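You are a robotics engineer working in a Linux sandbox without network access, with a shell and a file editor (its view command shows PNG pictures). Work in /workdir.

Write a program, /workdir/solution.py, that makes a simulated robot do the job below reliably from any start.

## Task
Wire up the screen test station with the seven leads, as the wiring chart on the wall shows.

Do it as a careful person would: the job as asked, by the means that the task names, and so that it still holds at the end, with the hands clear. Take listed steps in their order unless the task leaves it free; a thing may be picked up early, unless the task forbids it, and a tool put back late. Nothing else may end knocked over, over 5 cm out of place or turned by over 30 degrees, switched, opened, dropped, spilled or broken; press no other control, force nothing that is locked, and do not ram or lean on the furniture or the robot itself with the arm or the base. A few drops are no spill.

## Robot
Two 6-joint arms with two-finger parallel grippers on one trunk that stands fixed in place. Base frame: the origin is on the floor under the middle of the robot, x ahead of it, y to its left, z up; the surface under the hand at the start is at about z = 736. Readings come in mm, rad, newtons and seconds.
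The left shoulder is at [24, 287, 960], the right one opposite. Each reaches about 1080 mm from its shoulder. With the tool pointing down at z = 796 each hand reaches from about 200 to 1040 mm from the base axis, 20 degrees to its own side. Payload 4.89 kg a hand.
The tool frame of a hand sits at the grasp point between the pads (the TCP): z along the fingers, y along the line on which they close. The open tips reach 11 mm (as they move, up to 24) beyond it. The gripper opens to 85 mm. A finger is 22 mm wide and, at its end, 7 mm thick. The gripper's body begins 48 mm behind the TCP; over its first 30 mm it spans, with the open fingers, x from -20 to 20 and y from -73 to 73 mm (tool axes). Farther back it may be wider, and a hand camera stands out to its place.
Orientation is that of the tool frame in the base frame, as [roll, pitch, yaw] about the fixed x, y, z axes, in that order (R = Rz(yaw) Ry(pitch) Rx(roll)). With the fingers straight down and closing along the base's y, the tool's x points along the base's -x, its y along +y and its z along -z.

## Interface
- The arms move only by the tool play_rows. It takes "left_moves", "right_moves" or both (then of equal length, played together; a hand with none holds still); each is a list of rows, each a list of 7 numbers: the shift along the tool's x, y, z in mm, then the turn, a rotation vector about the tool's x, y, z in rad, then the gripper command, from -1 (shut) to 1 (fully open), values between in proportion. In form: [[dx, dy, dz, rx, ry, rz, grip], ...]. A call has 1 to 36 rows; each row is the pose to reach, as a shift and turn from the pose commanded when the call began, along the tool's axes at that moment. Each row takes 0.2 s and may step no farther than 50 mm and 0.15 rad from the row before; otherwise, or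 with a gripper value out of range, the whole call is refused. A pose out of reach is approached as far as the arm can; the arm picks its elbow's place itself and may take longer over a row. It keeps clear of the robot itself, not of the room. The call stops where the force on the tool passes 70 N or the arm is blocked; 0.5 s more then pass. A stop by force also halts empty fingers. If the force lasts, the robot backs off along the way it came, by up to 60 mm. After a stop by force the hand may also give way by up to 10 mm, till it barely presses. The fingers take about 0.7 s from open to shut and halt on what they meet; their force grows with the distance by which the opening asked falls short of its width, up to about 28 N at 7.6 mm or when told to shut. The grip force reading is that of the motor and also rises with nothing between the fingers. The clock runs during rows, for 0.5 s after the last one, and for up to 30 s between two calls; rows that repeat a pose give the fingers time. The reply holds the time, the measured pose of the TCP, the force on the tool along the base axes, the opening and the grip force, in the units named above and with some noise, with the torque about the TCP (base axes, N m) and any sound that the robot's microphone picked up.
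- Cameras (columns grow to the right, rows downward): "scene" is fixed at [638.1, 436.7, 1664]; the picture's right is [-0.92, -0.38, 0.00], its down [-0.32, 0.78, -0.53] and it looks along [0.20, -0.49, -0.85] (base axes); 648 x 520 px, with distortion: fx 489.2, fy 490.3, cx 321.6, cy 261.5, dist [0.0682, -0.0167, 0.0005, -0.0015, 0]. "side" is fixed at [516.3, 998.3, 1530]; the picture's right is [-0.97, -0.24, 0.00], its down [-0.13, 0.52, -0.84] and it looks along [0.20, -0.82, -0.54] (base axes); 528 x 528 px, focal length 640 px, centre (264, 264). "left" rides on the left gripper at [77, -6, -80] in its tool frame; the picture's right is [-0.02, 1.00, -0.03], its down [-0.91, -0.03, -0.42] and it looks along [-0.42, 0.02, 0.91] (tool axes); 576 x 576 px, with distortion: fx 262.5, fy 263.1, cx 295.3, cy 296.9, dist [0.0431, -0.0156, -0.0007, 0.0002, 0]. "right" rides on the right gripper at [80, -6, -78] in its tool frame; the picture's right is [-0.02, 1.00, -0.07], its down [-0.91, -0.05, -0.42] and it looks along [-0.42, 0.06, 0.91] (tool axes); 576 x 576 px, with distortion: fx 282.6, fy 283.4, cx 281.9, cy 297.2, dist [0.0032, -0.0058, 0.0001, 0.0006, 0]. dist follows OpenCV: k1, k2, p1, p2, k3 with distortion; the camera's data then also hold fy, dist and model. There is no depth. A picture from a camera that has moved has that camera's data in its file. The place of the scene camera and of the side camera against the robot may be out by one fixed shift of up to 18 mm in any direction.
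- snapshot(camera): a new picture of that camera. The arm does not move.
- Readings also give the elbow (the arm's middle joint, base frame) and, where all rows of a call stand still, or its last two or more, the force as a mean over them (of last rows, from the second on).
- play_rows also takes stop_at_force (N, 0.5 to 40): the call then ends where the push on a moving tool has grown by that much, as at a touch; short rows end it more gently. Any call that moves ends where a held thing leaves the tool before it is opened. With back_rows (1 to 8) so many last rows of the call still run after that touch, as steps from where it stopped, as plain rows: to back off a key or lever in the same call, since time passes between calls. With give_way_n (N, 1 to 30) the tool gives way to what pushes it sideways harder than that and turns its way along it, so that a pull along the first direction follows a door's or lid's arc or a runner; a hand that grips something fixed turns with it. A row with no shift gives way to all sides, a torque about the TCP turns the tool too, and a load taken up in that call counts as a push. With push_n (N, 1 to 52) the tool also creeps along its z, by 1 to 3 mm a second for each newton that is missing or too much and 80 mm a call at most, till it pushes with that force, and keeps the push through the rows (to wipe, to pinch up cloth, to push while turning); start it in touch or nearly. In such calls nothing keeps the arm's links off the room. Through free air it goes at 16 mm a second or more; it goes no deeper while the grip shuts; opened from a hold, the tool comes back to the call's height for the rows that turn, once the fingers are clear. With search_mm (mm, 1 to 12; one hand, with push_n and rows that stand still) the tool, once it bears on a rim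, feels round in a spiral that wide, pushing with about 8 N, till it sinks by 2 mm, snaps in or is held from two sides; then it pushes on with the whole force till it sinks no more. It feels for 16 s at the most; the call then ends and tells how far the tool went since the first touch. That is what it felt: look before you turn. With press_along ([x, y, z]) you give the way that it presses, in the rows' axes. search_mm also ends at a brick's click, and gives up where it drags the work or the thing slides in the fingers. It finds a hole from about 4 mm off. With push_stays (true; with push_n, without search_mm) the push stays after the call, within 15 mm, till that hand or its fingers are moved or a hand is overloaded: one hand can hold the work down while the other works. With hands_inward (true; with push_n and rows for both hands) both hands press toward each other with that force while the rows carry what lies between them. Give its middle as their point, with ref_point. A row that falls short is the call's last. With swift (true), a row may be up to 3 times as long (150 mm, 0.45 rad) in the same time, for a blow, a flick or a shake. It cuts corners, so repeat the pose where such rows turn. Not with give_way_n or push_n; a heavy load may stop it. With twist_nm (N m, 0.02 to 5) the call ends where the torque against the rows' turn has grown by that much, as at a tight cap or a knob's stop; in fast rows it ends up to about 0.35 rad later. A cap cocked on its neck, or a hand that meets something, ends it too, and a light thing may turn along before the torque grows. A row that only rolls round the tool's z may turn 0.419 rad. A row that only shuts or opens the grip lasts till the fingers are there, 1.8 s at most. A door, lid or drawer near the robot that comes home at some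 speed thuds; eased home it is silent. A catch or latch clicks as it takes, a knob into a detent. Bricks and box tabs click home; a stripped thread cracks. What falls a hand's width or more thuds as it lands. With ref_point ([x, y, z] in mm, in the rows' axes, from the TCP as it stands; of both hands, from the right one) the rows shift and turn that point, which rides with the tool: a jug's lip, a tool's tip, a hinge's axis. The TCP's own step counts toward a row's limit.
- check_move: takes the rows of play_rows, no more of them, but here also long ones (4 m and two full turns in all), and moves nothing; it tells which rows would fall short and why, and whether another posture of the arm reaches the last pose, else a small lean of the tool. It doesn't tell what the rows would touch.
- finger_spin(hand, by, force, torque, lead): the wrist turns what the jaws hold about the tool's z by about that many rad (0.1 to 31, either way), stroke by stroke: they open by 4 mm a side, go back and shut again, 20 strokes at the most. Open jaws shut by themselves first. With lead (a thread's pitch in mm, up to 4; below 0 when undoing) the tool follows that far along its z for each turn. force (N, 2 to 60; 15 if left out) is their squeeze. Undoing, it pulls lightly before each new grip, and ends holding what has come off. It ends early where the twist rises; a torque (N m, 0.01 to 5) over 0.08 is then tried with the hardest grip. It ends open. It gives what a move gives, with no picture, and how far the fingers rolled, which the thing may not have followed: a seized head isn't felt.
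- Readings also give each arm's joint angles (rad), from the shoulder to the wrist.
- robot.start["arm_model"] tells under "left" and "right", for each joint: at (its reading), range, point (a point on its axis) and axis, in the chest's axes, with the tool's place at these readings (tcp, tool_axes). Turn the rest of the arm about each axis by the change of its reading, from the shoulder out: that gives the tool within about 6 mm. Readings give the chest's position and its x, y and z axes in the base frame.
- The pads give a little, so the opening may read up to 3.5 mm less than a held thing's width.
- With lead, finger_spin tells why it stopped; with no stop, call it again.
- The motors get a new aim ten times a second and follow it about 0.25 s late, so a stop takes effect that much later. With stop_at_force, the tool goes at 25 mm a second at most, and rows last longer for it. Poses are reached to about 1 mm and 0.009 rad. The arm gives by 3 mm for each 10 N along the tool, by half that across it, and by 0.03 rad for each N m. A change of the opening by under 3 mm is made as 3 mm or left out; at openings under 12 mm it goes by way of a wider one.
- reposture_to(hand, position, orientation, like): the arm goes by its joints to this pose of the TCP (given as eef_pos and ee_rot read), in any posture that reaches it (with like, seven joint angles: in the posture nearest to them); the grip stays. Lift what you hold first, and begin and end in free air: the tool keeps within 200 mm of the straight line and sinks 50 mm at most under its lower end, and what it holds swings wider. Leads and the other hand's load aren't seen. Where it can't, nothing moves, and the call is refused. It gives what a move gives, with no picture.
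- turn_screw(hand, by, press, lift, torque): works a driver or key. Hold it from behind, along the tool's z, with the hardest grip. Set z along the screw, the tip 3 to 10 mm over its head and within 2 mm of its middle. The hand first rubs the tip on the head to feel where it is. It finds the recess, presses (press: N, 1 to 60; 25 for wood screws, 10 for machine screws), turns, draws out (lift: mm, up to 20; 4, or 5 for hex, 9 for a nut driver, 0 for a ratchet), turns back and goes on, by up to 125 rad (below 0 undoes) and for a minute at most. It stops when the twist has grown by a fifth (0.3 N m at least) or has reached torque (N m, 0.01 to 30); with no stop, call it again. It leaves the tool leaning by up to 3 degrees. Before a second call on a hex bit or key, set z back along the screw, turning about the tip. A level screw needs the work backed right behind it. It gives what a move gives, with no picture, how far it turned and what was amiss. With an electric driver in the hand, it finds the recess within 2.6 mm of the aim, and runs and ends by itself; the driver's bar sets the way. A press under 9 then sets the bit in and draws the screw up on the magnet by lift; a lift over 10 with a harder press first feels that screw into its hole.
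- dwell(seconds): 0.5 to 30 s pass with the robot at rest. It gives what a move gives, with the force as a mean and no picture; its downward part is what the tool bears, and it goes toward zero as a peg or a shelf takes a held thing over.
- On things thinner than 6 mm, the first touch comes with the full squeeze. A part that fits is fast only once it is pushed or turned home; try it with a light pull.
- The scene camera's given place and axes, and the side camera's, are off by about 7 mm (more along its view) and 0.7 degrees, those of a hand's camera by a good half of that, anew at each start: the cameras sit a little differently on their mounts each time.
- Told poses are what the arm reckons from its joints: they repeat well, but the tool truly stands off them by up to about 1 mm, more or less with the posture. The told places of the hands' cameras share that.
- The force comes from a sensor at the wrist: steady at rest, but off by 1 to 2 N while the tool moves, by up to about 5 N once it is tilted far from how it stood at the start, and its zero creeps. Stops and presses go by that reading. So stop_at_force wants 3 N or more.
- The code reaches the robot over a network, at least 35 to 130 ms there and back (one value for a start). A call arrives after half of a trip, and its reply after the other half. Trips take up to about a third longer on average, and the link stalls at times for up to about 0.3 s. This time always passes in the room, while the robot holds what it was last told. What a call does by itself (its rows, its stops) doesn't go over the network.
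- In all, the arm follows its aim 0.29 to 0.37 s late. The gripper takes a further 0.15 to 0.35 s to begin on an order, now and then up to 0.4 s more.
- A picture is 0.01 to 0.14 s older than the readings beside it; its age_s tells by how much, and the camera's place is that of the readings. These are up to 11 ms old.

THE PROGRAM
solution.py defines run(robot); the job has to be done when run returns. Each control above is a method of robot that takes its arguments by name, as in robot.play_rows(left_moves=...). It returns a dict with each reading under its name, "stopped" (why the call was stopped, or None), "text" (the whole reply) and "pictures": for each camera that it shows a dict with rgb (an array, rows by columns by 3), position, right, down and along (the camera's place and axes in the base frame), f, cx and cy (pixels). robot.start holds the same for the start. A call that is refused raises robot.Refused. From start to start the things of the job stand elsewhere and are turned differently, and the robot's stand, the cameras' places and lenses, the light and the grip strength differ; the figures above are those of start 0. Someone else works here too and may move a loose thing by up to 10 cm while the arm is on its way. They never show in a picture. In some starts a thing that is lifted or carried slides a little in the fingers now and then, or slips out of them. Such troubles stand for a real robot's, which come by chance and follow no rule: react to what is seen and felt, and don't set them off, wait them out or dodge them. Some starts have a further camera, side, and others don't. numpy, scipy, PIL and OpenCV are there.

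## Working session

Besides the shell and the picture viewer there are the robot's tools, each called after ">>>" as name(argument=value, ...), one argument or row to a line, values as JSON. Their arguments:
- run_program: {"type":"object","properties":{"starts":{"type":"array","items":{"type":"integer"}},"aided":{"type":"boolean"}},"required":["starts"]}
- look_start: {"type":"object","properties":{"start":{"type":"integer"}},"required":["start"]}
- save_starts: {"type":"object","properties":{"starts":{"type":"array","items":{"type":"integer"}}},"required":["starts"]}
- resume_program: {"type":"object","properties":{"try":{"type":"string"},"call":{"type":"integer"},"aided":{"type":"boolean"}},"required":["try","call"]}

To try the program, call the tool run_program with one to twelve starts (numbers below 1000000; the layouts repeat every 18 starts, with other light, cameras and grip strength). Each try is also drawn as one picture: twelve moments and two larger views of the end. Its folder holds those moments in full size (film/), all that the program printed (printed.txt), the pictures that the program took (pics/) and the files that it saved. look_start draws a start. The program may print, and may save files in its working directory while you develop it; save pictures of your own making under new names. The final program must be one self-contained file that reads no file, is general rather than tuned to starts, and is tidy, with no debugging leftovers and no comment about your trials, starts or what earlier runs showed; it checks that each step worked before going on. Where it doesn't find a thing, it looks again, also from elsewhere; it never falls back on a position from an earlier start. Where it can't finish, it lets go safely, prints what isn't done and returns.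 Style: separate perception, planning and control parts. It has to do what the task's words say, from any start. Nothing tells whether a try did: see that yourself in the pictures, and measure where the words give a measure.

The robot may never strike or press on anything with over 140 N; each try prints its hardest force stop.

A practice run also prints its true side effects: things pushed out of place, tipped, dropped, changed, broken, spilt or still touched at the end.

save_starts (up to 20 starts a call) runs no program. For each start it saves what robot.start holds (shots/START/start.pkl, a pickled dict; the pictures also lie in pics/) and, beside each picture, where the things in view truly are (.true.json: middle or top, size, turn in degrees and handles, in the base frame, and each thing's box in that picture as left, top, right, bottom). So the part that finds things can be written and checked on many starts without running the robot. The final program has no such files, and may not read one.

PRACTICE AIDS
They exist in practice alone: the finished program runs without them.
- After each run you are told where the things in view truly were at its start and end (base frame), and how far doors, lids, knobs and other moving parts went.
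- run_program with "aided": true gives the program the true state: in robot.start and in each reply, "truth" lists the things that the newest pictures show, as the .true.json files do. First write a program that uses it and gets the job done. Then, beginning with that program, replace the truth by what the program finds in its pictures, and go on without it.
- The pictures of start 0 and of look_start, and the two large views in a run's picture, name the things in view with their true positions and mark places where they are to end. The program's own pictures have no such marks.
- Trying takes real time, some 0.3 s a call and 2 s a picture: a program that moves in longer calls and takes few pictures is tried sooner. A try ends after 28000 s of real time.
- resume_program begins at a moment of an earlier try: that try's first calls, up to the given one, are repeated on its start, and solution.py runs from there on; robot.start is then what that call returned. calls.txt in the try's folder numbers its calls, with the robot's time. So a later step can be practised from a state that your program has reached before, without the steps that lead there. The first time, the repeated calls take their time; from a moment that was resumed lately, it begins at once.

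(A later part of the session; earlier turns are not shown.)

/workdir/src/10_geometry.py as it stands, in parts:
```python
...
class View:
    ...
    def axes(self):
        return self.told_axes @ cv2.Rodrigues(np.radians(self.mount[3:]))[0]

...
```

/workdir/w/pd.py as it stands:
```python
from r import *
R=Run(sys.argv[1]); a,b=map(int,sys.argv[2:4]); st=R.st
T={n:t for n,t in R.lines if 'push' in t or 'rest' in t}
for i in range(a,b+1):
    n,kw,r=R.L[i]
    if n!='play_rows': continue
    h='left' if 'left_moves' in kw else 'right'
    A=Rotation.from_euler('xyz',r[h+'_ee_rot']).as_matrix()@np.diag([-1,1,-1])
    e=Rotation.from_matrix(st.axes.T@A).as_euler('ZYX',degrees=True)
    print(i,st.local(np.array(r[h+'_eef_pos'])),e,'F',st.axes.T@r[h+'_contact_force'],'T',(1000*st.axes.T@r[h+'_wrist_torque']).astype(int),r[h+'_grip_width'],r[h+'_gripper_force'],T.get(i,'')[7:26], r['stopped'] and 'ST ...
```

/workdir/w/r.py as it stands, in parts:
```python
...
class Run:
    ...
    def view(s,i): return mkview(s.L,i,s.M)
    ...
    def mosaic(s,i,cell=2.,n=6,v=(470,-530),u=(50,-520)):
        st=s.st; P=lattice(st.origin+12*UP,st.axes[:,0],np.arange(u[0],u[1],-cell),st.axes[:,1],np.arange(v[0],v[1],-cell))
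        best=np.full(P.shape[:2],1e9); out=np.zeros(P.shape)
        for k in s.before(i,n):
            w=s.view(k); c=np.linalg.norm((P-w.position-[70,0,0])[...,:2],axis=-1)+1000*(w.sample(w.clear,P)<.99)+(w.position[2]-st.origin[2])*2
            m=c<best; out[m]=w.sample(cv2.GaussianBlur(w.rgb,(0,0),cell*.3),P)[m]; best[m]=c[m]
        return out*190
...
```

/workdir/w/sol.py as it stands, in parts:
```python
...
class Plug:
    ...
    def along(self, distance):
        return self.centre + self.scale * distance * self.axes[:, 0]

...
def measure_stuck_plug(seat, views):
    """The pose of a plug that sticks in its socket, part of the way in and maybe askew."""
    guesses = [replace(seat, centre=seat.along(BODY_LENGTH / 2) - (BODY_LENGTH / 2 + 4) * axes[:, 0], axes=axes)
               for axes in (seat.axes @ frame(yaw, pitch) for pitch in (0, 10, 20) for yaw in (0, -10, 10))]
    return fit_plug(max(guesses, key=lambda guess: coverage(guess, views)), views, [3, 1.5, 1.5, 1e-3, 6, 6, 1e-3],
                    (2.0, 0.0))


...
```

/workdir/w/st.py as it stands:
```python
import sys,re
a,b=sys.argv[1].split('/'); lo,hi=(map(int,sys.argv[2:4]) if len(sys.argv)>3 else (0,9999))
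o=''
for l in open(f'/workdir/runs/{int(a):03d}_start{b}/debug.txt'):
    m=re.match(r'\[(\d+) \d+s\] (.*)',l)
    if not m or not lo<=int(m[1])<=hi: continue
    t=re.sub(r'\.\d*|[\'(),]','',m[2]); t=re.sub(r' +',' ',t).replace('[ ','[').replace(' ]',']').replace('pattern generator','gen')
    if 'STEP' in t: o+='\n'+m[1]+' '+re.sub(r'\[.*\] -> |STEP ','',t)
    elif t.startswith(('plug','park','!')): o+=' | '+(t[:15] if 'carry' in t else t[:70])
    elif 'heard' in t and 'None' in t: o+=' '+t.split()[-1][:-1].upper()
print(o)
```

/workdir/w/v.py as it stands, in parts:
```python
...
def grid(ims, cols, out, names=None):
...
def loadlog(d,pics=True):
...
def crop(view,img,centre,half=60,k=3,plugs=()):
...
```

```bash
cd /workdir/w && cat > snd.py <<'E'
import glob,collections
from v import *
for d in sorted(glob.glob(f'/workdir/runs/{int(sys.argv[1]):03d}_*')):
    L=loadlog(d,False); c=collections.Counter(); o=[]
    for i,(n,kw,r) in enumerate(L):
        h=r.get('heard')
        if h:
            c[str(h)]+=1
            if 'snap' not in str(h): o.append((i,h))
    print(d.split('start')[1],dict(c),o)
E
python3 snd.py 17 | cut -c1-300; python3 st.py 17/26 | cut -c1-260
```

```text
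16 {'snap': 14} []
17 {'snap': 14} []
21 {} []
22 {'snap': 14} []
23 {'snap': 14} []
24 {'snap': 14} []
25 {'snap': 14} []
26 {'snap': 14} []
27 {'snap': 14} []
28 {'snap': 14} []
29 {'snap': 14} []
30 {'snap': 14} []

86 yellow A driver A left | plug [-85 79 5] [-9 0 -4] 0 hold -3 True 0 None
132 yellow A gen left | plug [-120 44 5] [-47 1 -0] 0 hold -3 True 0 None | ! no click yellow [4 0 -0] 19 | ! doubts 0 [yellow lead A in the gen 3] | ! doubts 1 [yellow lead A in the gen 3]
187 ! press yellow lead A in the gen left | ! stuck [-3 -0 0] [-0 0 0] 0 | ! pressed True [-0 -0 -0] 14 6
222 blue A gen left | plug [-33 327 6] [46 0 0] 0 hold -27 False 9 None
240 green meter light meter right | plug [-192 -172 6] [26 0 0] 0 hold -3 True 0 None
288 green meter gen right | plug [-240 -124 7] [97 -0 0] 0 hold -6 True 0 None
336 blue B driver B right | plug [-59 -52 6] [3 0 1] 0 hold -3 True 0 None
383 blue B gen right | plug [-62 -7 7] [19 -0 2] 0 hold -3 True 0 None | ! no click blue [4 -0 -0] 20 | ! doubts 0 [blue lead B in the gen 3] | ! doubts 1 [blue lead B in the gen 3]
439 ! press blue lead B in the gen right | ! stuck [-4 -0 0] [0 -0 0] 0 | ! pressed True [0 -0 -0] 15 7
475 red A driver A left | plug [-90 166 6] [-21 -0 0] 0 hold -3 True 0 None
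521 red A gen left | plug [-88 138 6] [-16 0 0] 0 hold -3 True 0 [0 -20 -11]
570 blue A driver A left | plug [-77 318 6] [63 0 -1] 0 hold -10 True 2 None
616 blue A gen left | plug [-53 288 6] [73 0 -0] 0 hold -35 False 8 [0 26 -8] | ! missed blue A -35 14
644 blue A gen left | plug [-30 262 6] [63 -1 -4] 0 hold -43 False 14 [0 -12 -16] | ! missed blue A -43 0
678 blue A gen left | plug [-22 273 8] [15 -2 12] 0 hold -27 False 8 [0 26 -12] | ! parting stopped [-0 24 -23] [0 26 -12] | ! missed blue A -27 0 | ! caught [-1 1 1] [771 330 799]
707 blue A gen left | plug [-21 269 6] [22 -4 -1] 0 hold -35 False 13 [0 28 -12] | ! missed blue A -35 14 | ! caught [-3 1 -0] [768 252 780] | ! doubts 0 [blue lead A in the driver A 6] | ! doubts 1 [blue lead A in the driver A 1]
757 ! press blue lead A in the driver A left | ! stuck [-0 0 1] [4 2 -0] 0 | ! pressed False [4 -0 -0] 52 7 | ! doubts 0 [blue lead A in the driver A 4]
822 blue A gen left | plug [-12 261 7] [-109 0 4] 0 hold -139 False 132 None | ! missed blue A -139 15 | ! doubts 0 [blue lead A in the driver A 4]
859 blue A gen left | plug [-13 261 7] [-109 1 4] 0 hold -139 False 134 None | ! missed blue A -139 15 | ! doubts 0 [blue lead A in the driver A 6]
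896 red B driver B right | plug [-135 -97 7] [-2 0 0] 0 hold -3 True 1 [0 -20 -12] | ! doubts 0 [blue lead A in the driver A 4]
957 red B gen left | plug [-134 -52 6] [52 1 0] 0 hold -3 True 0 None | ! doubts 0 [blue lead A in the driver A 4 red lead B in the gen 3]
1017 yellow B gen right | plug [-134 -316 5] [62 2 0] 0 hold -6 True 0 None | ! no click yellow [5 -0 0] 21 | ! doubts 0 [blue lead A in the driver A 3 yellow lead B in the gen 4] | ! doubts 1 [yellow lead B in the gen 3]
1074 ! press yellow lead B in the gen right | ! stuck [-4 -0 0] [-0 3 0] 0 | ! pressed True [-0 0 -0] 11 6
1110 yellow B driver B right | plug [-87 -391 6] [-69 1 1] 0 hold -3 True 0 None | ! doubts 0 [blue lead A in the driver A 5]
1169 blue A gen left | plug [-12 261 7] [70 2 -4] 0 hold -139 False 19 [0 18 -16] | ! rough blue A -139 19 2 | park [-90 234 3] 25 41 -45 0 | ! carry stopped | ! caught [3 -1 -0] [641 188 824] | ! doubts 0 [yellow lead A in the driver A 1]
1218 blue A gen left | plug [-28 200 6] [12 0 1] 0 hold -10 True 3 [0 -20 -12] | ! parting stopped [-0 -7 -12] [0 -20 -12] | ! missed blue A -10 0 | ! caught [-3 -3 0] [765 223 797]
1248 blue A gen left | plug [-28 200 5] [11 0 1] 0 hold -6 True 2 [0 -22 -12] | ! parting stopped [-0 -4 -12] [0 -22 -12] | ! missed blue A -6 0 | ! caught [-2 -2 3] [768 228 799]
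1278 blue A gen left | plug [-28 200 5] [11 0 1] 0 hold -6 True 6 [0 -22 -12] | ! parting stopped [1 -5 -12] [0 -22 -12] | ! missed blue A -6 0 | ! caught [-5 -3 2] [769 226 792] | ! doubts 0 [yellow lead A in the driver A 1]
1320 blue A gen left | plug [-28 200 6] [11 0 0] 0 hold -10 True 7 [0 -20 -12] | ! missed blue A -10 26 | ! doubts 0 [yellow lead A in the driver A 3] | ! doubts 1 [yellow lead A in the driver A 3]
1360 ! press yellow lead A in the driver A left | ! stuck [-3 0 1] [-14 -2 -0] 0 | ! pressed False [3 0 0] 54 7
1414 blue A gen left | plug [-27 200 5] [11 0 -1] 0 hold -10 True 11 [0 -20 -12] | ! missed blue A -10 26
1442 blue A gen left | plug [-27 200 5] [11 0 0] 0 hold -27 False 12 [0 -20 -8] | ! rough blue A -27 12 6 | park [-92 174 3] 23 29 0 0 | ! doubts 0 [yellow lead A in the driver A 1]
1486 blue A gen left | plug [-70 166 6] [-15 0 -2] 0 hold -3 True 0 None | ! steps 33
```

```bash
cd /workdir/w && python3 - <<'E'
from r import *
R=Run('17/26')
S=[86,222,475,570,616,644,678,707,757,822,1169,1218,1320,1360,1414,1532]
grid([R.mosaic(n,.8,v=(420,80),u=(30,-250)) for n in S],4,'o.png',S)
E
```

```text
(no output)
```

View /workdir/w/o.png

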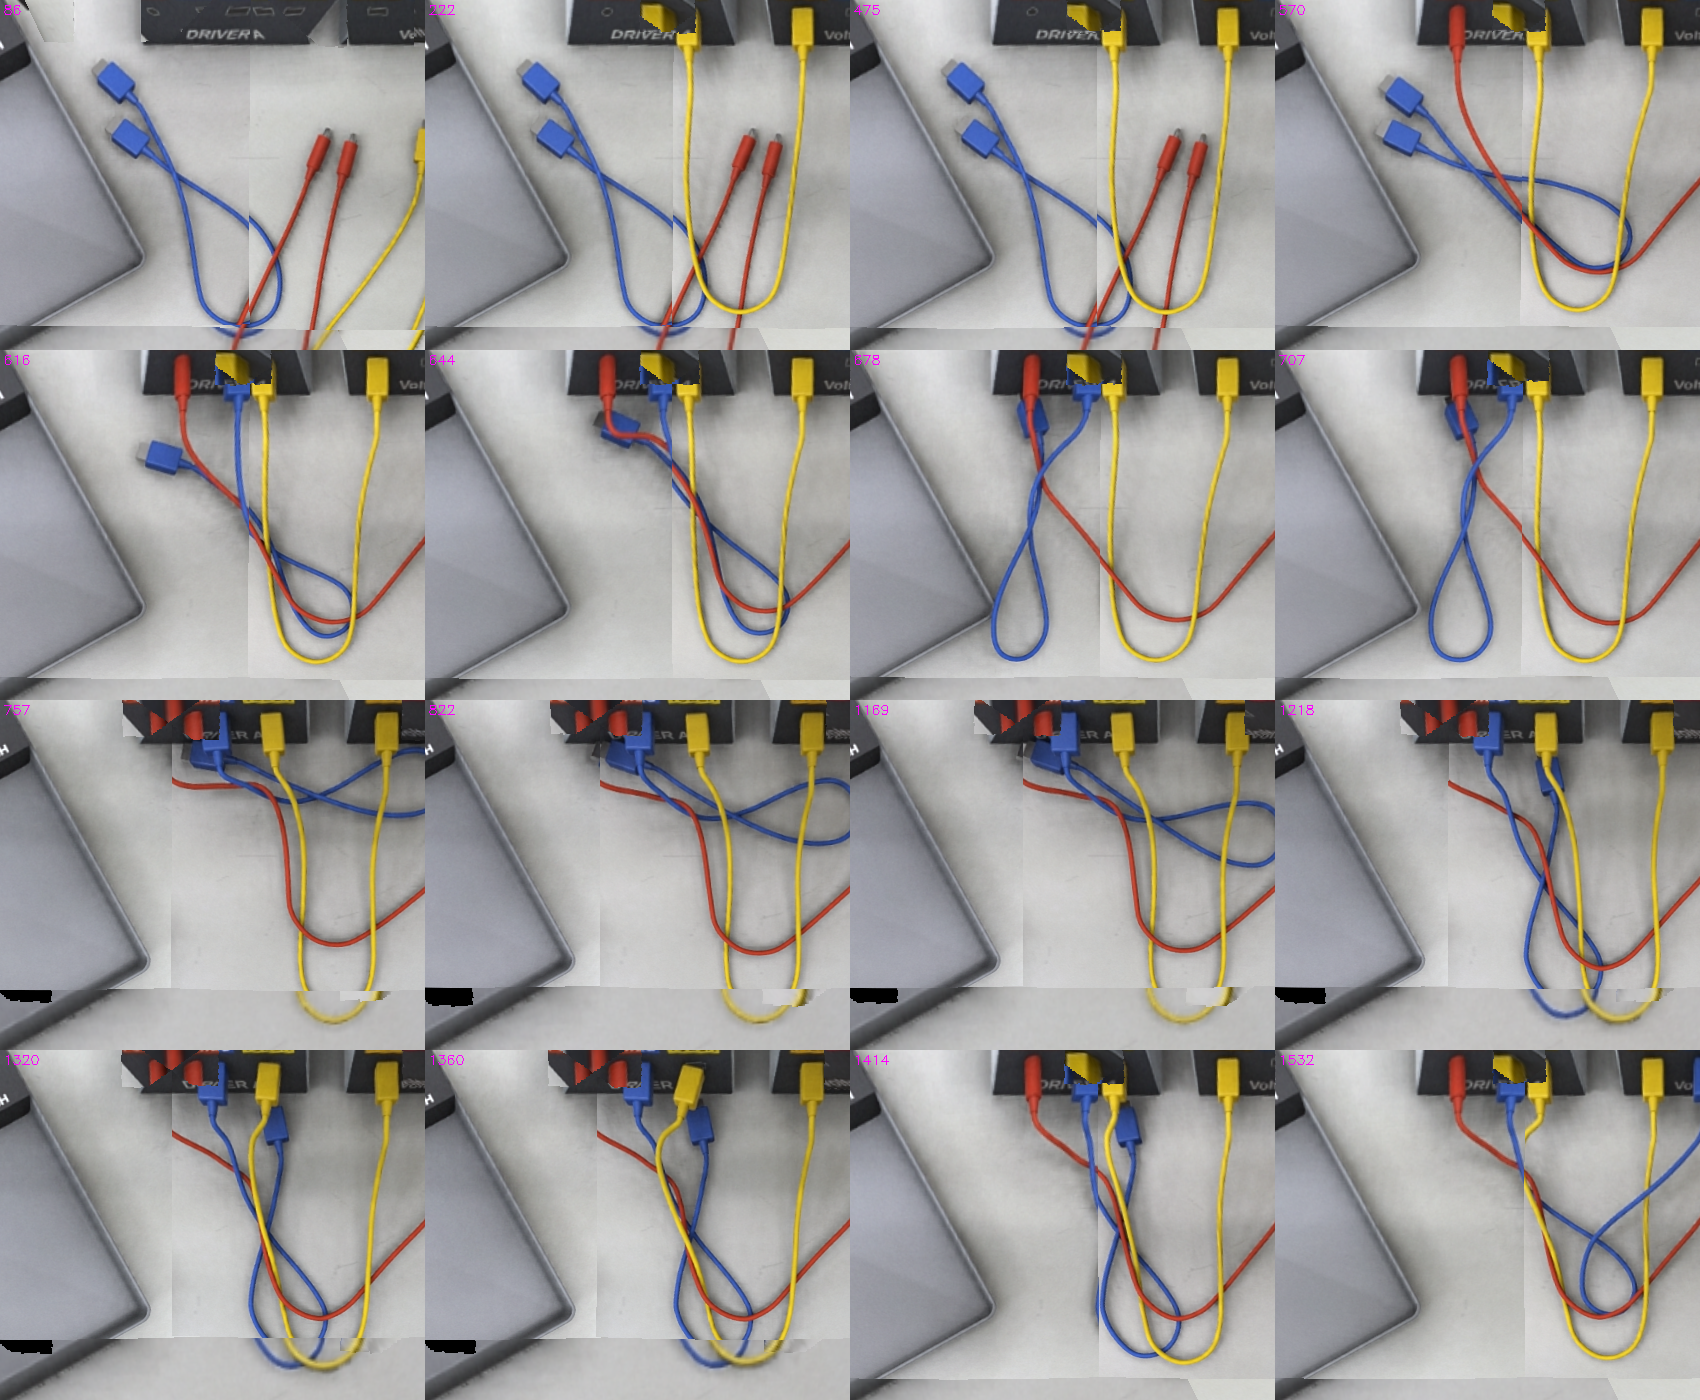

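```bash
cd /workdir/w && python3 pd.py 17/26 616 760 | grep -v 'survey\|FILLED\|gaps\|order\|guess' | cut -c1-230; python3 pd.py 17/26 1320 1414 | grep -v 'survey\|FILLED\|order\|guess' | cut -c1-200; python3 r.py p 17/26 617 664
```

```text
617 [-87.2 151.7 121.4] [-0.  -5.1  0.1] F [-0.8  0.2  0. ] T [  0 -99  10] 60.1 0.2   
619 [-86.1 432.5 121.6] [-0.2 -5.   0.1] F [-0.1 -0.8  0.6] T [129   0  10] 60.1 0.1   
621 [ -5.8 291.8 121.6] [ 0.4 -4.9 -0.3] F [-0.6 -0.2  0.6] T [ 50 -49   0] 60.1 0.1   
623 [-90.6 268.4  82.4] [54.1 -4.1 -0. ] F [-0.3 -0.3  0.4] T [ 70 -29  20] 0.0 31.1   
625 [-66.9 253.7  35.1] [54.1 -4.2  0. ] F [-1.4  0.3  0.5] T [ 40 -89  20] 0.0 31.1   
626 [-67.2 253.9  35.1] [54.1 -4.2  0. ] F [-2.3  0.5  0.7] T [ 80 -59  10] 14.8 0.1   
628 [-66.1 254.7  31. ] [54.6 -4.2 -0. ] F [-1.3 -0.3  2.1] T [190 -19  10] 14.8 0.1  STOP 
629 [-67.  254.4  29.7] [54.6 -4.2 -0. ] F [-3.   0.2  1. ] T [120 -19 -10] 26.4 0.1   
630 [-68.2 251.2  90.7] [54.6 -4.2 -0. ] F [-0.2 -0.9  0. ] T [160 -29 -10] 26.8 0.0   
631 [-68.2 251.2  90.7] [54.6 -4.2 -0. ] F [-0.5 -0.7  0. ] T [140 -59 -20] 59.5 0.1   
632 [-70.3 248.3 134.6] [54.6 -4.2 -0.1] F [ 0.1 -0.5  0.7] T [109  20 -10] 59.5 0.1   
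633 [-118.5  113.3  217.1] [-0.1 -4.8 -0.1] F [-0.   0.1 -0.1] T [ 0 19  0] 59.5 0.1   
635 [-118.8  333.3  217.2] [-0.2 -5.   0.1] F [-0.2 -1.   0.3] T [180 -29  20] 59.5 0.1   
637 [-398.1  260.6  305.8] [ 0.2 -5.4  0.1] F [-0.   0.1  0.3] T [ 9 10  0] 59.5 0.0   
639 [-113.6 -110.6  212.9] [ 0.3 -4.8  0. ] F [0.2 0.4 0. ] T [-70  39   0] 60.1 0.0   
641 [-114.2 -330.5  213.8] [-0.2 -4.9 -0. ] F [-0.   0.5 -0.2] T [-70  29   0] 60.1 0.2   
643 [-394.9 -259.6  302.5] [-0.4 -5.3 -0.1] F [0.3 0.3 0. ] T [-30  49   0] 60.1 0.0   
645 [-61.6 127.5 121.7] [ 0.2 -4.7 -0.1] F [-0.4 -0.1  0.6] T [ 40 -19  20] 59.5 0.1   
647 [-61.6 407.6 121.9] [ 0.  -5.4 -0.1] F [-0.1 -0.   0.3] T [19  0 10] 59.5 0.0   
649 [ 18.  266.4 121.2] [ 0.1 -4.9  0. ] F [-0.5  0.3  0.2] T [-19 -50   0] 59.5 0.0   
651 [-53.2 214.8  82. ] [28.4 -3.8  0.2] F [-0.2 -0.3  1.3] T [ 70 -19  20] 0.0 32.0   
653 [-55.1 226.3  43. ] [28.4 -4.2 -0.1] F [ 0.9 -2.4 -0.5] T [160 -29   0] 0.0 31.5   
654 [-55.1 226.1  43. ] [28.4 -4.2 -0.1] F [ 0.3 -2.4 -0.2] T [149   0  20] 14.8 0.0   
656 [-63.3 241.8  43. ] [43.8 -3.9  0. ] F [ 1.  -2.8  0.8] T [130 -29 -30] 14.8 0.1   
658 [-70.  253.   43.3] [43.7 -3.9  0. ] F [ 1.5 -3.8  0.8] T [199  10 -20] 14.8 0.1   
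660 [-76.4 266.1  43. ] [43.1 -3.9 -0.2] F [ 0.8 -3.   0.5] T [  70 -139  -40] 15.2 0.0   
661 [-75.4 266.7  27.5] [43.6 -4.5 -0. ] F [ 1.3 -2.9  3.3] T [130 -29 -20] 15.2 0.1   
662 [-76.9 267.1  27.3] [43.9 -4.4  0.4] F [-2.6 -0.5  4.3] T [149  70  40] 0.0 31.3   
663 [-76.8 267.   28.5] [43.8 -4.4  0.3] F [ 1.6 -2.   1.9] T [ 49  20 -30] 26.0 0.0   
664 [-79.4 263.9  87.4] [43.8 -4.4  0.3] F [-0.2  0.1 -0.3] T [ 20  -9 -10] 26.0 0.1   
665 [-79.4 263.9  87.5] [43.8 -4.4  0.3] F [-0.1 -0.2 -0.1] T [ 49  10 -10] 60.1 0.0   
666 [-82.1 261.3 135.4] [43.8 -4.4  0.3] F [-0.1 -0.4 -0.4] T [110  -9 -20] 60.1 0.0   
667 [-118.4  114.   217.4] [ 0.  -5.  -0.1] F [ 0.1 -0.1 -0.4] T [ 49  20 -20] 60.1 0.0   
669 [-118.2  332.4  215.4] [ 0.  -5.  -0.3] F [ 0.1 -0.7  0.5] T [119  30  20] 60.1 0.2   
671 [-398.   262.9  306.9] [ 0.1 -5.2  0.3] F [ 0.1 -0.4  0.2] T [89 30  0] 60.1 0.0   
673 [-114.3 -109.   212.8] [ 0.2 -5.   0.1] F [-0.2  0.4 -0.2] T [-69 -30 -10] 60.1 0.1   
675 [-113.4 -330.2  214.8] [ 0.  -4.9  0.1] F [ 0.2  0.9 -0.3] T [-110   69   10] 60.1 0.1   
677 [-392.7 -260.5  302.7] [ 0.  -5.   0.1] F [ 0.2  0.2 -0.3] T [-20  29   0] 60.1 0.0   
679 [-53.7 137.4 121.6] [ 0.1 -5.1 -0. ] F [-0.5 -0.2  0.1] T [ 40 -59  10] 60.1 0.0   
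681 [-51.6 418.5 121.3] [-0.4 -4.7 -0.1] F [-0.2 -1.2  0.1] T [190 -39  20] 60.1 0.1   
683 [ 27.6 278.  122.3] [ 0.  -5.2 -0.2] F [-0.2  0.3  0.1] T [-19 -20 -10] 60.1 0.1   
685 [-54.8 293.1  82. ] [ 3.7 -3.8  0.1] F [0.6 0.  0.9] T [ 29 110  20] 0.0 31.4   
687 [-52.1 291.3  49.8] [ 3.7 -3.9  0.1] F [-1.1 -0.8  2.5] T [ 60 -19 -20] 0.0 31.2  STOP 
688 [-52.7 292.4  49. ] [ 3.7 -3.8  0.2] F [-1.7  1.8  1.8] T [79 40  0] 26.4 0.2   
689 [-53.4 292.3  57.7] [ 3.7 -3.8  0.2] F [-1.9  1.9  1.3] T [99 10 10] 26.0 0.1  STOP 
690 [-52.6 291.2  57.4] [ 3.7 -3.8  0.2] F [0.1 0.5 0.4] T [69 40 20] 13.3 0.0   
691 [-52.5 291.2  57.4] [ 3.7 -3.8  0.2] F [0.1 0.2 0.5] T [99 50 10] 13.3 0.2   
692 [-66.7 305.6  57.8] [ 3.7 -3.8  0.2] F [-0.1 -1.   0.4] T [190 -19  10] 13.3 0.0   
693 [-69.4 304.9  89.7] [ 3.7 -3.8  0.2] F [-0.1 -0.4  0.1] T [ 89   0 -10] 13.3 0.0   
694 [-69.  305.7  89.8] [ 3.7 -3.8  0.2] F [ 0.2 -0.5 -0.4] T [119  30   0] 59.5 0.0   
695 [-71.8 305.3 135.3] [ 3.7 -3.8  0.2] F [-0.5 -0.5  0. ] T [ 90 -59 -10] 59.5 0.1   
696 [-118.6  112.6  216.6] [-0.  -5.4  0. ] F [-0.3 -0.5  0.2] T [100 -19   0] 59.5 0.1   
698 [-118.2  333.9  216.1] [-0.1 -4.9  0. ] F [-0.2 -0.4  0.3] T [ 80 -19   0] 59.5 0.1   
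700 [-397.8  262.6  307.6] [-0.1 -4.9  0.1] F [ 0.1 -0.6  0.3] T [129  30  20] 59.5 0.0   
702 [-114.  -109.5  212.7] [ 0.2 -4.8  0. ] F [-0.2  1.  -0.5] T [-139  -30    0] 60.1 0.0   
704 [-114.1 -330.2  215.1] [ 0.1 -4.9  0.1] F [ 0.1  0.8 -0.2] T [-100   39   10] 60.1 0.0   
706 [-393.7 -258.8  301.4] [ 0.1 -5.4  0. ] F [ 0.3  0.6 -0.4] T [-70  49   0] 60.1 0.1   
708 [-53.1 135.1 122.5] [-0.  -4.9 -0.3] F [-0.2 -0.1  0.1] T [ 40 -19  20] 59.5 0.1   
710 [-54.9 414.2 122.2] [ 0.5 -5.1  0. ] F [ 0.2 -1.2  0.1] T [209  30  20] 59.5 0.0   
712 [ 25.  273.8 121.2] [-0.1 -5.  -0. ] F [-0.5 -0.   0.2] T [ 30 -39  10] 59.5 0.1   
714 [-60.7 286.8  82.2] [ 2.3 -4.2  0.2] F [-0.5 -0.4  0.8] T [ 90 -39  30] 0.0 30.9   
716 [-57.4 259.1  39. ] [ 2.3 -4.  -0.3] F [-0.2  1.7  0.2] T [59 80  0] 0.0 31.3   
717 [-57.6 259.3  39. ] [ 2.3 -3.9 -0.2] F [-0.7  2.3  0.3] T [ 49  60 -10] 14.4 0.1   
719 [-57.  245.4  38.7] [ 8.5 -3.8  0.2] F [-2.7  1.2 -0.1] T [230 -29  10] 14.8 0.1  STOP 
721 [-57.3 240.   38.7] [ 9.4 -3.7  0.5] F [-2.3  0.9 -0.1] T [ 89  80 -20] 14.8 0.0  STOP 
723 [-54.7 222.3  38.9] [12.1 -4.  -0. ] F [-1.3  1.8  0.7] T [149  50  40] 14.8 0.0  STOP 
724 [-54.2 213.4  29.9] [12.3 -4.2 -0.4] F [-4.1  1.9  0.3] T [ 50 -59 -30] 14.4 0.1  STOP 
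725 [-54.2 216.2  30.2] [12.4 -4.2 -0.4] F [-3.9  6.5  1.2] T [ 50 -49  10] 25.6 0.1   
726 [-55.9 214.5  38.8] [12.2 -4.1 -0.3] F [-3.9  1.7 -0.2] T [119  10 -40] 26.4 0.0  STOP 
727 [-59.7 215.8  38.4] [12.3 -4.2 -0.4] F [-0.9  0.1  0. ] T [170 -39  30] 26.4 0.1   
728 [-59.7 215.8  38.3] [12.3 -4.2 -0.4] F [-0.6 -0.8  0.1] T [150  -9  10] 13.7 0.1   
729 [-59.7 215.8  38.3] [12.3 -4.2 -0.4] F [-0.3 -1.   0.1] T [169  10  20] 13.7 0.1   
730 [-78.2 223.2  38.1] [12.3 -4.2 -0.4] F [-0.1 -1.1  0.8] T [200  -9  20] 13.7 0.0   
731 [-81.8 223.   89.9] [12.3 -4.2 -0.4] F [-0.2 -0.7 -0.1] T [120 -19  10] 13.7 0.0   
732 [-81.9 223.   89.8] [12.3 -4.2 -0.4] F [-0.1 -0.5  0.4] T [ 99   0 -10] 60.1 0.0   
733 [-85.1 222.5 134.7] [12.3 -4.2 -0.4] F [ 0.3 -0.8 -0.4] T [149  50   0] 60.1 0.0   
734 [-118.9  113.3  217.4] [ 0.1 -5.2  0.1] F [ 0.  -0.2  0.4] T [59 40 10] 60.1 0.0   
736 [-118.2  333.5  215.7] [ 0.1 -5.1 -0. ] F [ 0.2 -1.2  0. ] T [189  40  20] 60.1 0.1   
738 [-397.9  264.   307.7] [ 0.  -5.2 -0. ] F [ 0.2 -0.3  0. ] T [79 30 10] 60.1 0.1   
740 [-114.  -110.1  213.5] [ 0.1 -5.  -0.2] F [0.1 0.9 0.1] T [-110   29    0] 60.1 0.1   
742 [-113.4 -330.5  213.3] [ 0.  -5.2  0.1] F [-0.1  1.  -0.4] T [-129  -10  -30] 60.1 0.0   
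744 [-393.  -259.9  304.3] [ 0.  -4.8  0.2] F [ 0.3  0.4 -0.4] T [-30  59 -10] 60.1 0.1   
746 [ -70.4 -171.4  175.7] [-0.  -0.2 -0.1] F [-0.4  0.2  0.1] T [-29 -50  10] 60.1 0.1   
748 [ -71.2 -389.7  176.6] [-0.   0.3 -0.1] F [ 0.3  0.8 -0.3] T [-110   19   20] 60.1 0.2   
750 [-393.1 -259.3  303.1] [-0.1 -5.2 -0.2] F [ 0.5  0.4 -0.3] T [-40  79  20] 60.1 0.0   
752 [-75.8 171.2 178.6] [-0.1  0.3 -0.2] F [-0.3 -0.3 -0.3] T [ 70 -29  10] 60.1 0.0   
754 [-74.5 393.6 180.1] [-0.1  0.2  0.1] F [-0.1 -0.8  0.6] T [140  -9  10] 60.1 0.0   
756 [-398.9  262.6  305.6] [-0.  -5.3 -0.2] F [-0.1 -0.7  0.7] T [139  20  20] 60.1 0.1   
758 [-46.2 103.8 121.2] [-0.  -4.9  0.1] F [-0.4 -0.2  0.5] T [ 50 -19  10] 60.1 0.0   
760 [-47.2 383.  121.9] [-0.  -4.9  0. ] F [-0.9 -0.6  0.1] T [110 -99  20] 60.1 0.1   
1321 [-60.6  64.  121.6] [ 0.1 -5.   0.1] F [-0.6 -0.6  0.3] T [ 90 -59  20] 60.1 0.1   
1323 [-60.1 344.7 121.7] [ 0.2 -5.   0. ] F [-0.4 -1.  -0.3] T [170 -59   0] 60.1 0.1   
1325 [ 18.7 203.4 121.8] [-0.2 -5.  -0.1] F [-0.2 -0.6  0.6] T [99 10  0] 60.1 0.1   
1327 [-65.6 172.   79.3] [ 11.9 -24.2   0.1] F [-1.1 -0.9  1.1] T [110 -69  60] 0.0 31.2   
1329 [-52.2 195.8  39.1] [ 12.  -23.9  -0.4] F [-0.8 -2.3  1.3] T [109  20  40] 0.0 31.1   
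1330 [-51.5 192.9  38.8] [ 11.7 -23.9  -0.5] F [ 2.1 -9.5 -0.2] T [  19   10 -100] 25.6 0.1   
1332 [-50.6 193.2  37.1] [ 11.6 -23.8  -0.1] F [-2.2 -8.1  0.4] T [ 130 -169  -10] 26.0 0.0  STOP 
1333 [-50.2 190.9  37. ] [ 11.3 -23.8  -0.3] F [ 0.7 -8.1 -0.1] T [130 -29 -50] 37.6 0.2   
1334 [-73.5 191.6  90.3] [ 12.1 -24.    0.1] F [-0.7 -0.5  1.1] T [ 80 -19  20] 38.0 0.0   
1335 [-73.5 191.6  90.4] [ 12.1 -24.    0.1] F [-0.7 -0.4  0.6] T [ 70 -29  10] 60.1 0.0   
1336 [-93.1 187.8 134.3] [ 12.1 -24.    0.1] F [-1.  -0.3  0.9] T [ 50 -69   0] 60.1 0.1   
1337 [-118.1  112.8  217.4] [ 0.  -4.8  0. ] F [ 0.5 -0.4 -0.3] T [ 79 100 -20] 60.1 0.0   
1339 [-118.4  332.7  216.9] [ 0.  -4.8 -0.1] F [-0.5 -0.9 -0.2] T [150 -69  20] 60.1 0.0   
1341 [-398.2  263.3  305.4] [ 0.1 -5.3 -0. ] F [-0.6 -0.5 -0.3] T [100 -59 -10] 60.1 0.0   
1343 [-114.2 -110.3  213. ] [-0.1 -4.7 -0.1] F [-0.6  0.7  0.2] T [-89 -60  20] 60.1 0.0   
1345 [-112.6 -330.5  213.8] [-0.  -5.4  0. ] F [-0.5  1.   0.2] T [-119  -40   10] 60.1 0.0   
1347 [-392.9 -260.7  303.6] [-0.  -4.9  0.1] F [-0.   1.1  0. ] T [-150   29  -10] 60.1 0.1   
1349 [ -71.6 -169.   176.9] [ 0.2 -0.1 -0.1] F [-0.5  0.8  0.7] T [-129  -40   30] 60.1 0.1   
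1351 [ -70.2 -390.2  175.9] [0.2 0.2 0.2] F [-0.1  1.   0. ] T [-140   29   30] 60.1 0.2   
1353 [-393.1 -259.1  302.8] [ 0.1 -5.2 -0. ] F [-0.1  1.1 -0.1] T [-129    0   10] 60.1 0.1   
1355 [-75.3 172.3 179.1] [-0.1  0.1  0.2] F [-0.4  0.1  0.6] T [10 -9  0] 60.1 0.0   
1357 [-74.8 393.6 180.1] [-0.1  0.1  0.1] F [-0.4 -0.5  0. ] T [100 -59  10] 60.1 0.0   
1359 [-398.3  262.7  306. ] [-0.  -5.  -0.1] F [ 0.8 -0.2  0.5] T [ 49 130   0] 60.1 0.1   
1361 [-46.2  63.8 122.5] [-0.  -5.  -0.1] F [-0.4  0.1  0.2] T [  0 -39 -10] 60.1 0.0   
1363 [-46.6 343.8 122.2] [-0.  -5.1 -0.1] F [ 0.  -1.  -0.3] T [170  -9   0] 60.1 0.0   
1365 [ 34.3 203.9 121.5] [-0.  -5.  -0.1] F [ 0.  -0.2  0.5] T [ 59  30 -10] 60.1 0.2   
1367 [-44.7 211.8 111.3] [-14.5  -2.2   0.2] F [-0.3 -0.9  0.4] T [140 -19  10] 22.8 0.1   
1368 [-42.3 211.5  55. ] [-14.4  -1.6   0.2] F [-0.2 -0.6  0.8] T [120  -9   0] 22.8 0.1   
1369 [-42.5 211.3  54.8] [-14.5  -1.6   0.1] F [-0.7 -1.8  0.9] T [ 99  90 -60] 6.8 37.5   
1370 [-44.8 200.2  52.6] [-0.  -4.   0.3] F [ 0.5 -1.6  0.4] T [130  -9 -60] 6.8 36.9  [-4.3 -0.3  0.9] [  
1371 [-44.7 200.3  52.1] [-0.  -3.9  0.2] F [-4.  -1.7  1.8] T [ 30 -49 -90] 6.8 37.6  [-4.2 -0.2  0.4] [  
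1372 [-44.5 200.4  50.7] [-0.  -3.6  0.3] F [-8.9 -1.   1.5] T [ 69  40 -30] 6.8 37.3  [-4.  -0.1 -1. ] [  
1373 [-44.4 200.3  50.7] [ 0.1 -3.4  0.3] F [-11.8  -0.6   1.6] T [ 89  70 -20] 6.8 37.1  [-3.9 -0.2 -1. ] [  
1374 [-42.5 200.6  50.7] [-0.  -3.3  0.2] F [-10.2  -1.9   0.5] T [109 100 -70] 6.8 37.2  [-2.   0.1 -1. ] [  
1375 [-41.3 200.3  51.2] [ 0.1 -3.1  0.3] F [-10.3  -0.7   0.6] T [ 89 240 -20] 6.8 37.0  [-0.8 -0.2 -0.5] [  
1376 [-40.1 200.3  51.6] [-0.  -3.1  0.2] F [-14.1  -2.1   0.6] T [ 89 200 -50] 6.8 37.2  [ 0.4 -0.2 -0.1] [  
1377 [-40.1 200.2  51.7] [ 0.1 -2.9  0.3] F [-18.3  -1.8   1.4] T [129 220 -20] 6.8 37.2  [ 0.4 -0.3  0. ] [  
1378 [-39.9 199.9  51.8] [ 0.  -2.8  0.3] F [-21.1  -2.1   1.9] T [119 260   0] 6.8 38.0  [ 0.6 -0.6  0.1] [  
1379 [-39.8 199.9  52. ] [-0.  -2.6  0.2] F [-25.3  -3.7   2.1] T [ 39 290 -40] 6.8 37.3  [ 0.7 -0.6  0.3] [  
1380 [-39.8 199.9  52.1] [-0.1 -2.5  0.2] F [-28.   -3.6   2.8] T [ 49 400 -50] 6.8 36.8  [ 0.7 -0.6  0.4] [  
1381 [-39.7 200.   52.1] [-0.1 -2.3  0.1] F [-35.7  -4.3   6.5] T [ 79 400 -70] 6.8 37.0  [ 0.8 -0.5  0.4] [  
1382 [-39.6 200.   52. ] [-0.2 -2.1  0.1] F [-38.8  -6.1   6.6] T [  59  440 -100] 6.8 36.8  [ 0.9 -0.5  0.3] [  
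1383 [-37.8 200.   51.6] [-0.2 -2.1  0.1] F [-38.9  -5.7   5.7] T [  69  430 -110] 7.2 37.1  [ 2.7 -0.5 -0.1] [  
1384 [-37.6 200.1  51.6] [-0.4 -2.   0. ] F [-42.8  -7.5   6.8] T [  59  450 -110] 7.2 37.8  [ 2.9 -0.4 -0.1] [  
1385 [-37.6 200.1  51.6] [-0.2 -1.8 -0.1] F [-48.8  -6.4   6.3] T [  59  500 -110] 7.2 37.3  [ 2.9 -0.4 -0.1] [  
1386 [-37.4 200.1  51.6] [-0.2 -1.6 -0.2] F [-52.3  -7.8   7. ] T [  39  560 -130] 7.2 37.3  [ 3.1 -0.4 -0.1] [  
1387 [-37.4 200.2  51.7] [-0.2 -1.5 -0.2] F [-51.7  -7.8   5.2] T [  29  640 -140] 7.2 38.0  [ 3.1 -0.3  0. ] [  
1388 [-37.4 200.2  51.6] [-0.2 -1.6 -0.2] F [-52.3  -7.7   7. ] T [  39  620 -130] 7.2 37.6  [ 3.1 -0.3 -0.1] [  
1389 [-37.2 200.6  51.6] [-0.5 -1.5 -0.3] F [-52.5 -12.6   6.9] T [   9  630 -170] 7.2 37.6  [ 3.3  0.1 -0.1] [  
1390 [-37.2 200.5  51.5] [-0.2 -1.6 -0.2] F [-52.6  -7.8   7. ] T [   0  559 -120] 7.2 37.9  [ 3.3  0.  -0.2] [  
1391 [-37.2 200.5  51.7] [-0.2 -1.4 -0.2] F [-47.2  -8.9   1.3] T [  19  690 -130] 7.2 38.1  [3.3 0.  0. ] [-46  
1392 [-37.1 200.5  52. ] [-0.3 -1.1 -0.2] F [-52.3 -10.3  -1.4] T [  29  720 -130] 7.2 38.0  [3.4 0.  0.3] [-51  
1393 [-37.1 200.5  51.9] [-0.3 -1.2 -0.2] F [-54.5 -10.    4.1] T [  69  710 -130] 7.2 37.7  [3.4 0.  0.2] [-53  
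1394 [-37.2 200.5  51.8] [-0.2 -1.9 -0.2] F [-33.9 -10.1   0.5] T [  89  600 -140] 7.2 37.6   
1395 [-37.4 200.4  51.7] [-0.1 -2.6 -0.2] F [-16.4  -6.7   0.6] T [  59  460 -100] 7.2 37.6   
1396 [-37.6 200.4  51.7] [ 0.1 -3.  -0.1] F [-7.2 -4.1  0.4] T [ 89 270 -70] 7.2 37.7   
1397 [-37.6 200.4  51.7] [-0.  -3.2  0. ] F [-4.2 -4.7  0.1] T [  79  250 -100] 7.2 38.0   
1398 [-37.6 200.4  51.7] [ 0.1 -3.2  0. ] F [-3.4 -2.6  0.2] T [ 99 290 -70] 7.2 38.0  [ 2.9 -0.1  0. ] [  
1399 [-36.1 200.5  55.7] [-0.  -4.   0.2] F [-0.6  0.1 -0.3] T [ 10 -69   0] 26.0 0.1   
1400 [-38.6 200.7  89.6] [-0.  -4.   0.2] F [ 0.3 -0.6 -0.5] T [119  60 -10] 26.0 0.0   
1401 [-38.6 200.7  89.6] [-0.  -4.   0.2] F [ 0.1 -0.5 -0.1] T [ 89  30 -20] 60.1 0.0   
1402 [-41.8 200.9 135.2] [-0.  -4.   0.2] F [ 0.2 -0.5 -0.1] T [ 79  60 -20] 60.1 0.0   
1403 [-117.7  113.   217.2] [ 0.1 -4.8 -0.3] F [ 0.1 -0.5 -0.8] T [ 99  40 -10] 60.1 0.1   
1405 [-118.9  333.   217. ] [ 0.1 -5.   0.1] F [ 0.1 -0.7  0.1] T [129  10 -10] 60.1 0.1   
1407 [-398.3  262.9  305.9] [ 0.1 -5.   0.2] F [ 0.  -0.8  0.1] T [149  20   0] 60.1 0.1   
1409 [-113.2 -110.8  212.8] [-0.2 -4.9 -0.1] F [-0.8  0.8  0.2] T [-109  -70   10] 60.1 0.0   
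1411 [-113.8 -330.8  213.9] [ 0.  -5.   0.1] F [-0.5  1.3  0.1] T [-169  -40   30] 60.1 0.0   
1413 [-393.2 -259.6  303.1] [ 0.  -5.   0.1] F [-0.2  0.8  0.1] T [-89 -10  10] 60.1 0.0   
```

View /workdir/w/o.png

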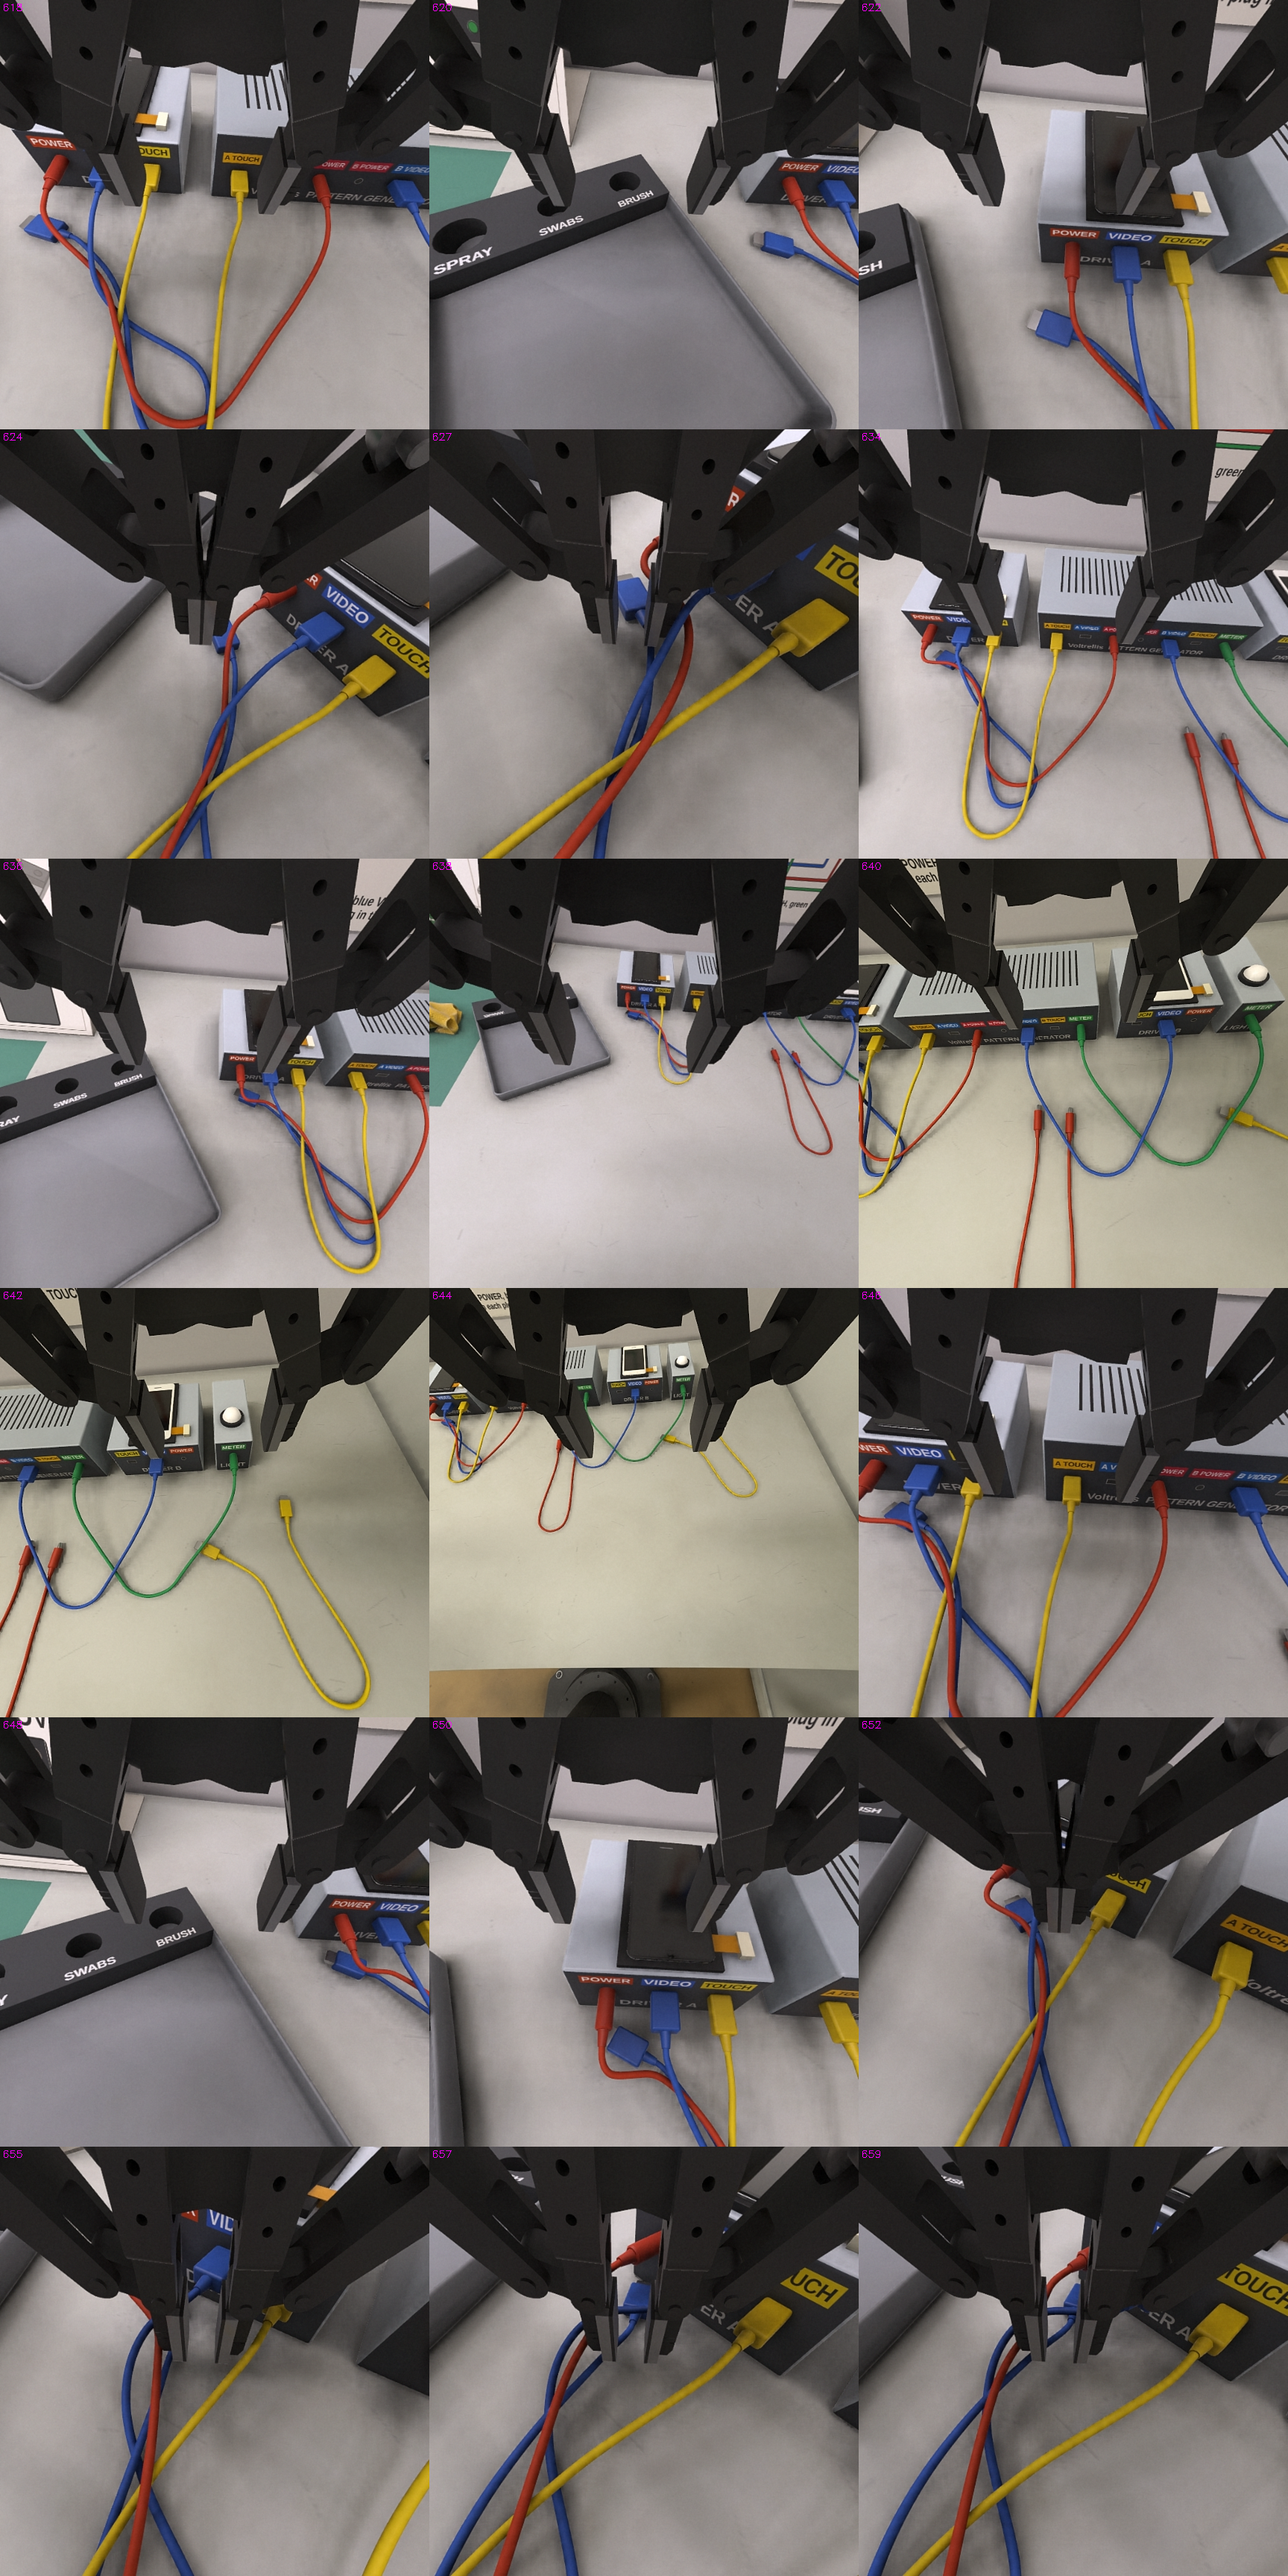

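```bash
cd /workdir/w && python3 - <<'E'
from r import *
R=Run('17/26')
ims=[];names=[]
for n in (616,1169,1218,1278,1320,1360,1414,1442,1486):
    sn=[k for k in R.snaps if k>n][:3]; vs=[R.view(k) for k in sn]
    seat=R.st.seat(R.st.sockets[2],'left')
    p=measure_stuck_plug(seat,vs)
    print(n,seat.axes.T@(p.along(13.5)-seat.along(13.5)),p.angles-seat.angles,round(p.quality,2))
    if n>=1218:
      for w in vs:
        ims.append(crop(w,w.rgb*200,seat.centre,45,3)); names.append(n)
grid(ims,6,'o.png',names)
E
grep -n -i 'yellow' ../runs/017_start26/*.txt | grep -v debug | head
```

```text
616 [ 0.5 -0.5  0.9] [ 0.3  3.8 -0.3] 0.83
1169 [-0.8 -0.7  1. ] [3.9 2.  0.1] 0.89
1218 [-0.7 -0.8  0.8] [ 0.1  2.8 -0. ] 0.82
1278 [-1.  -0.3  0.6] [-5.   2.7  0.1] 0.82
1320 [-1.5 -0.5  1.3] [-5.4 -1.6 -0.1] 0.85
1360 [-3.8  0.6  1.6] [-14.8  -2.2  -0.1] 0.89
1414 [ 0.4 -0.7  0.7] [ 0.4  1.7 -0.2] 0.8
1442 [-1.1 -0.4  1.3] [-5.3 -2.3 -0.1] 0.82
1486 [-2.4 -1.   2.7] [-2.   6.8  0.1] 0.89
```

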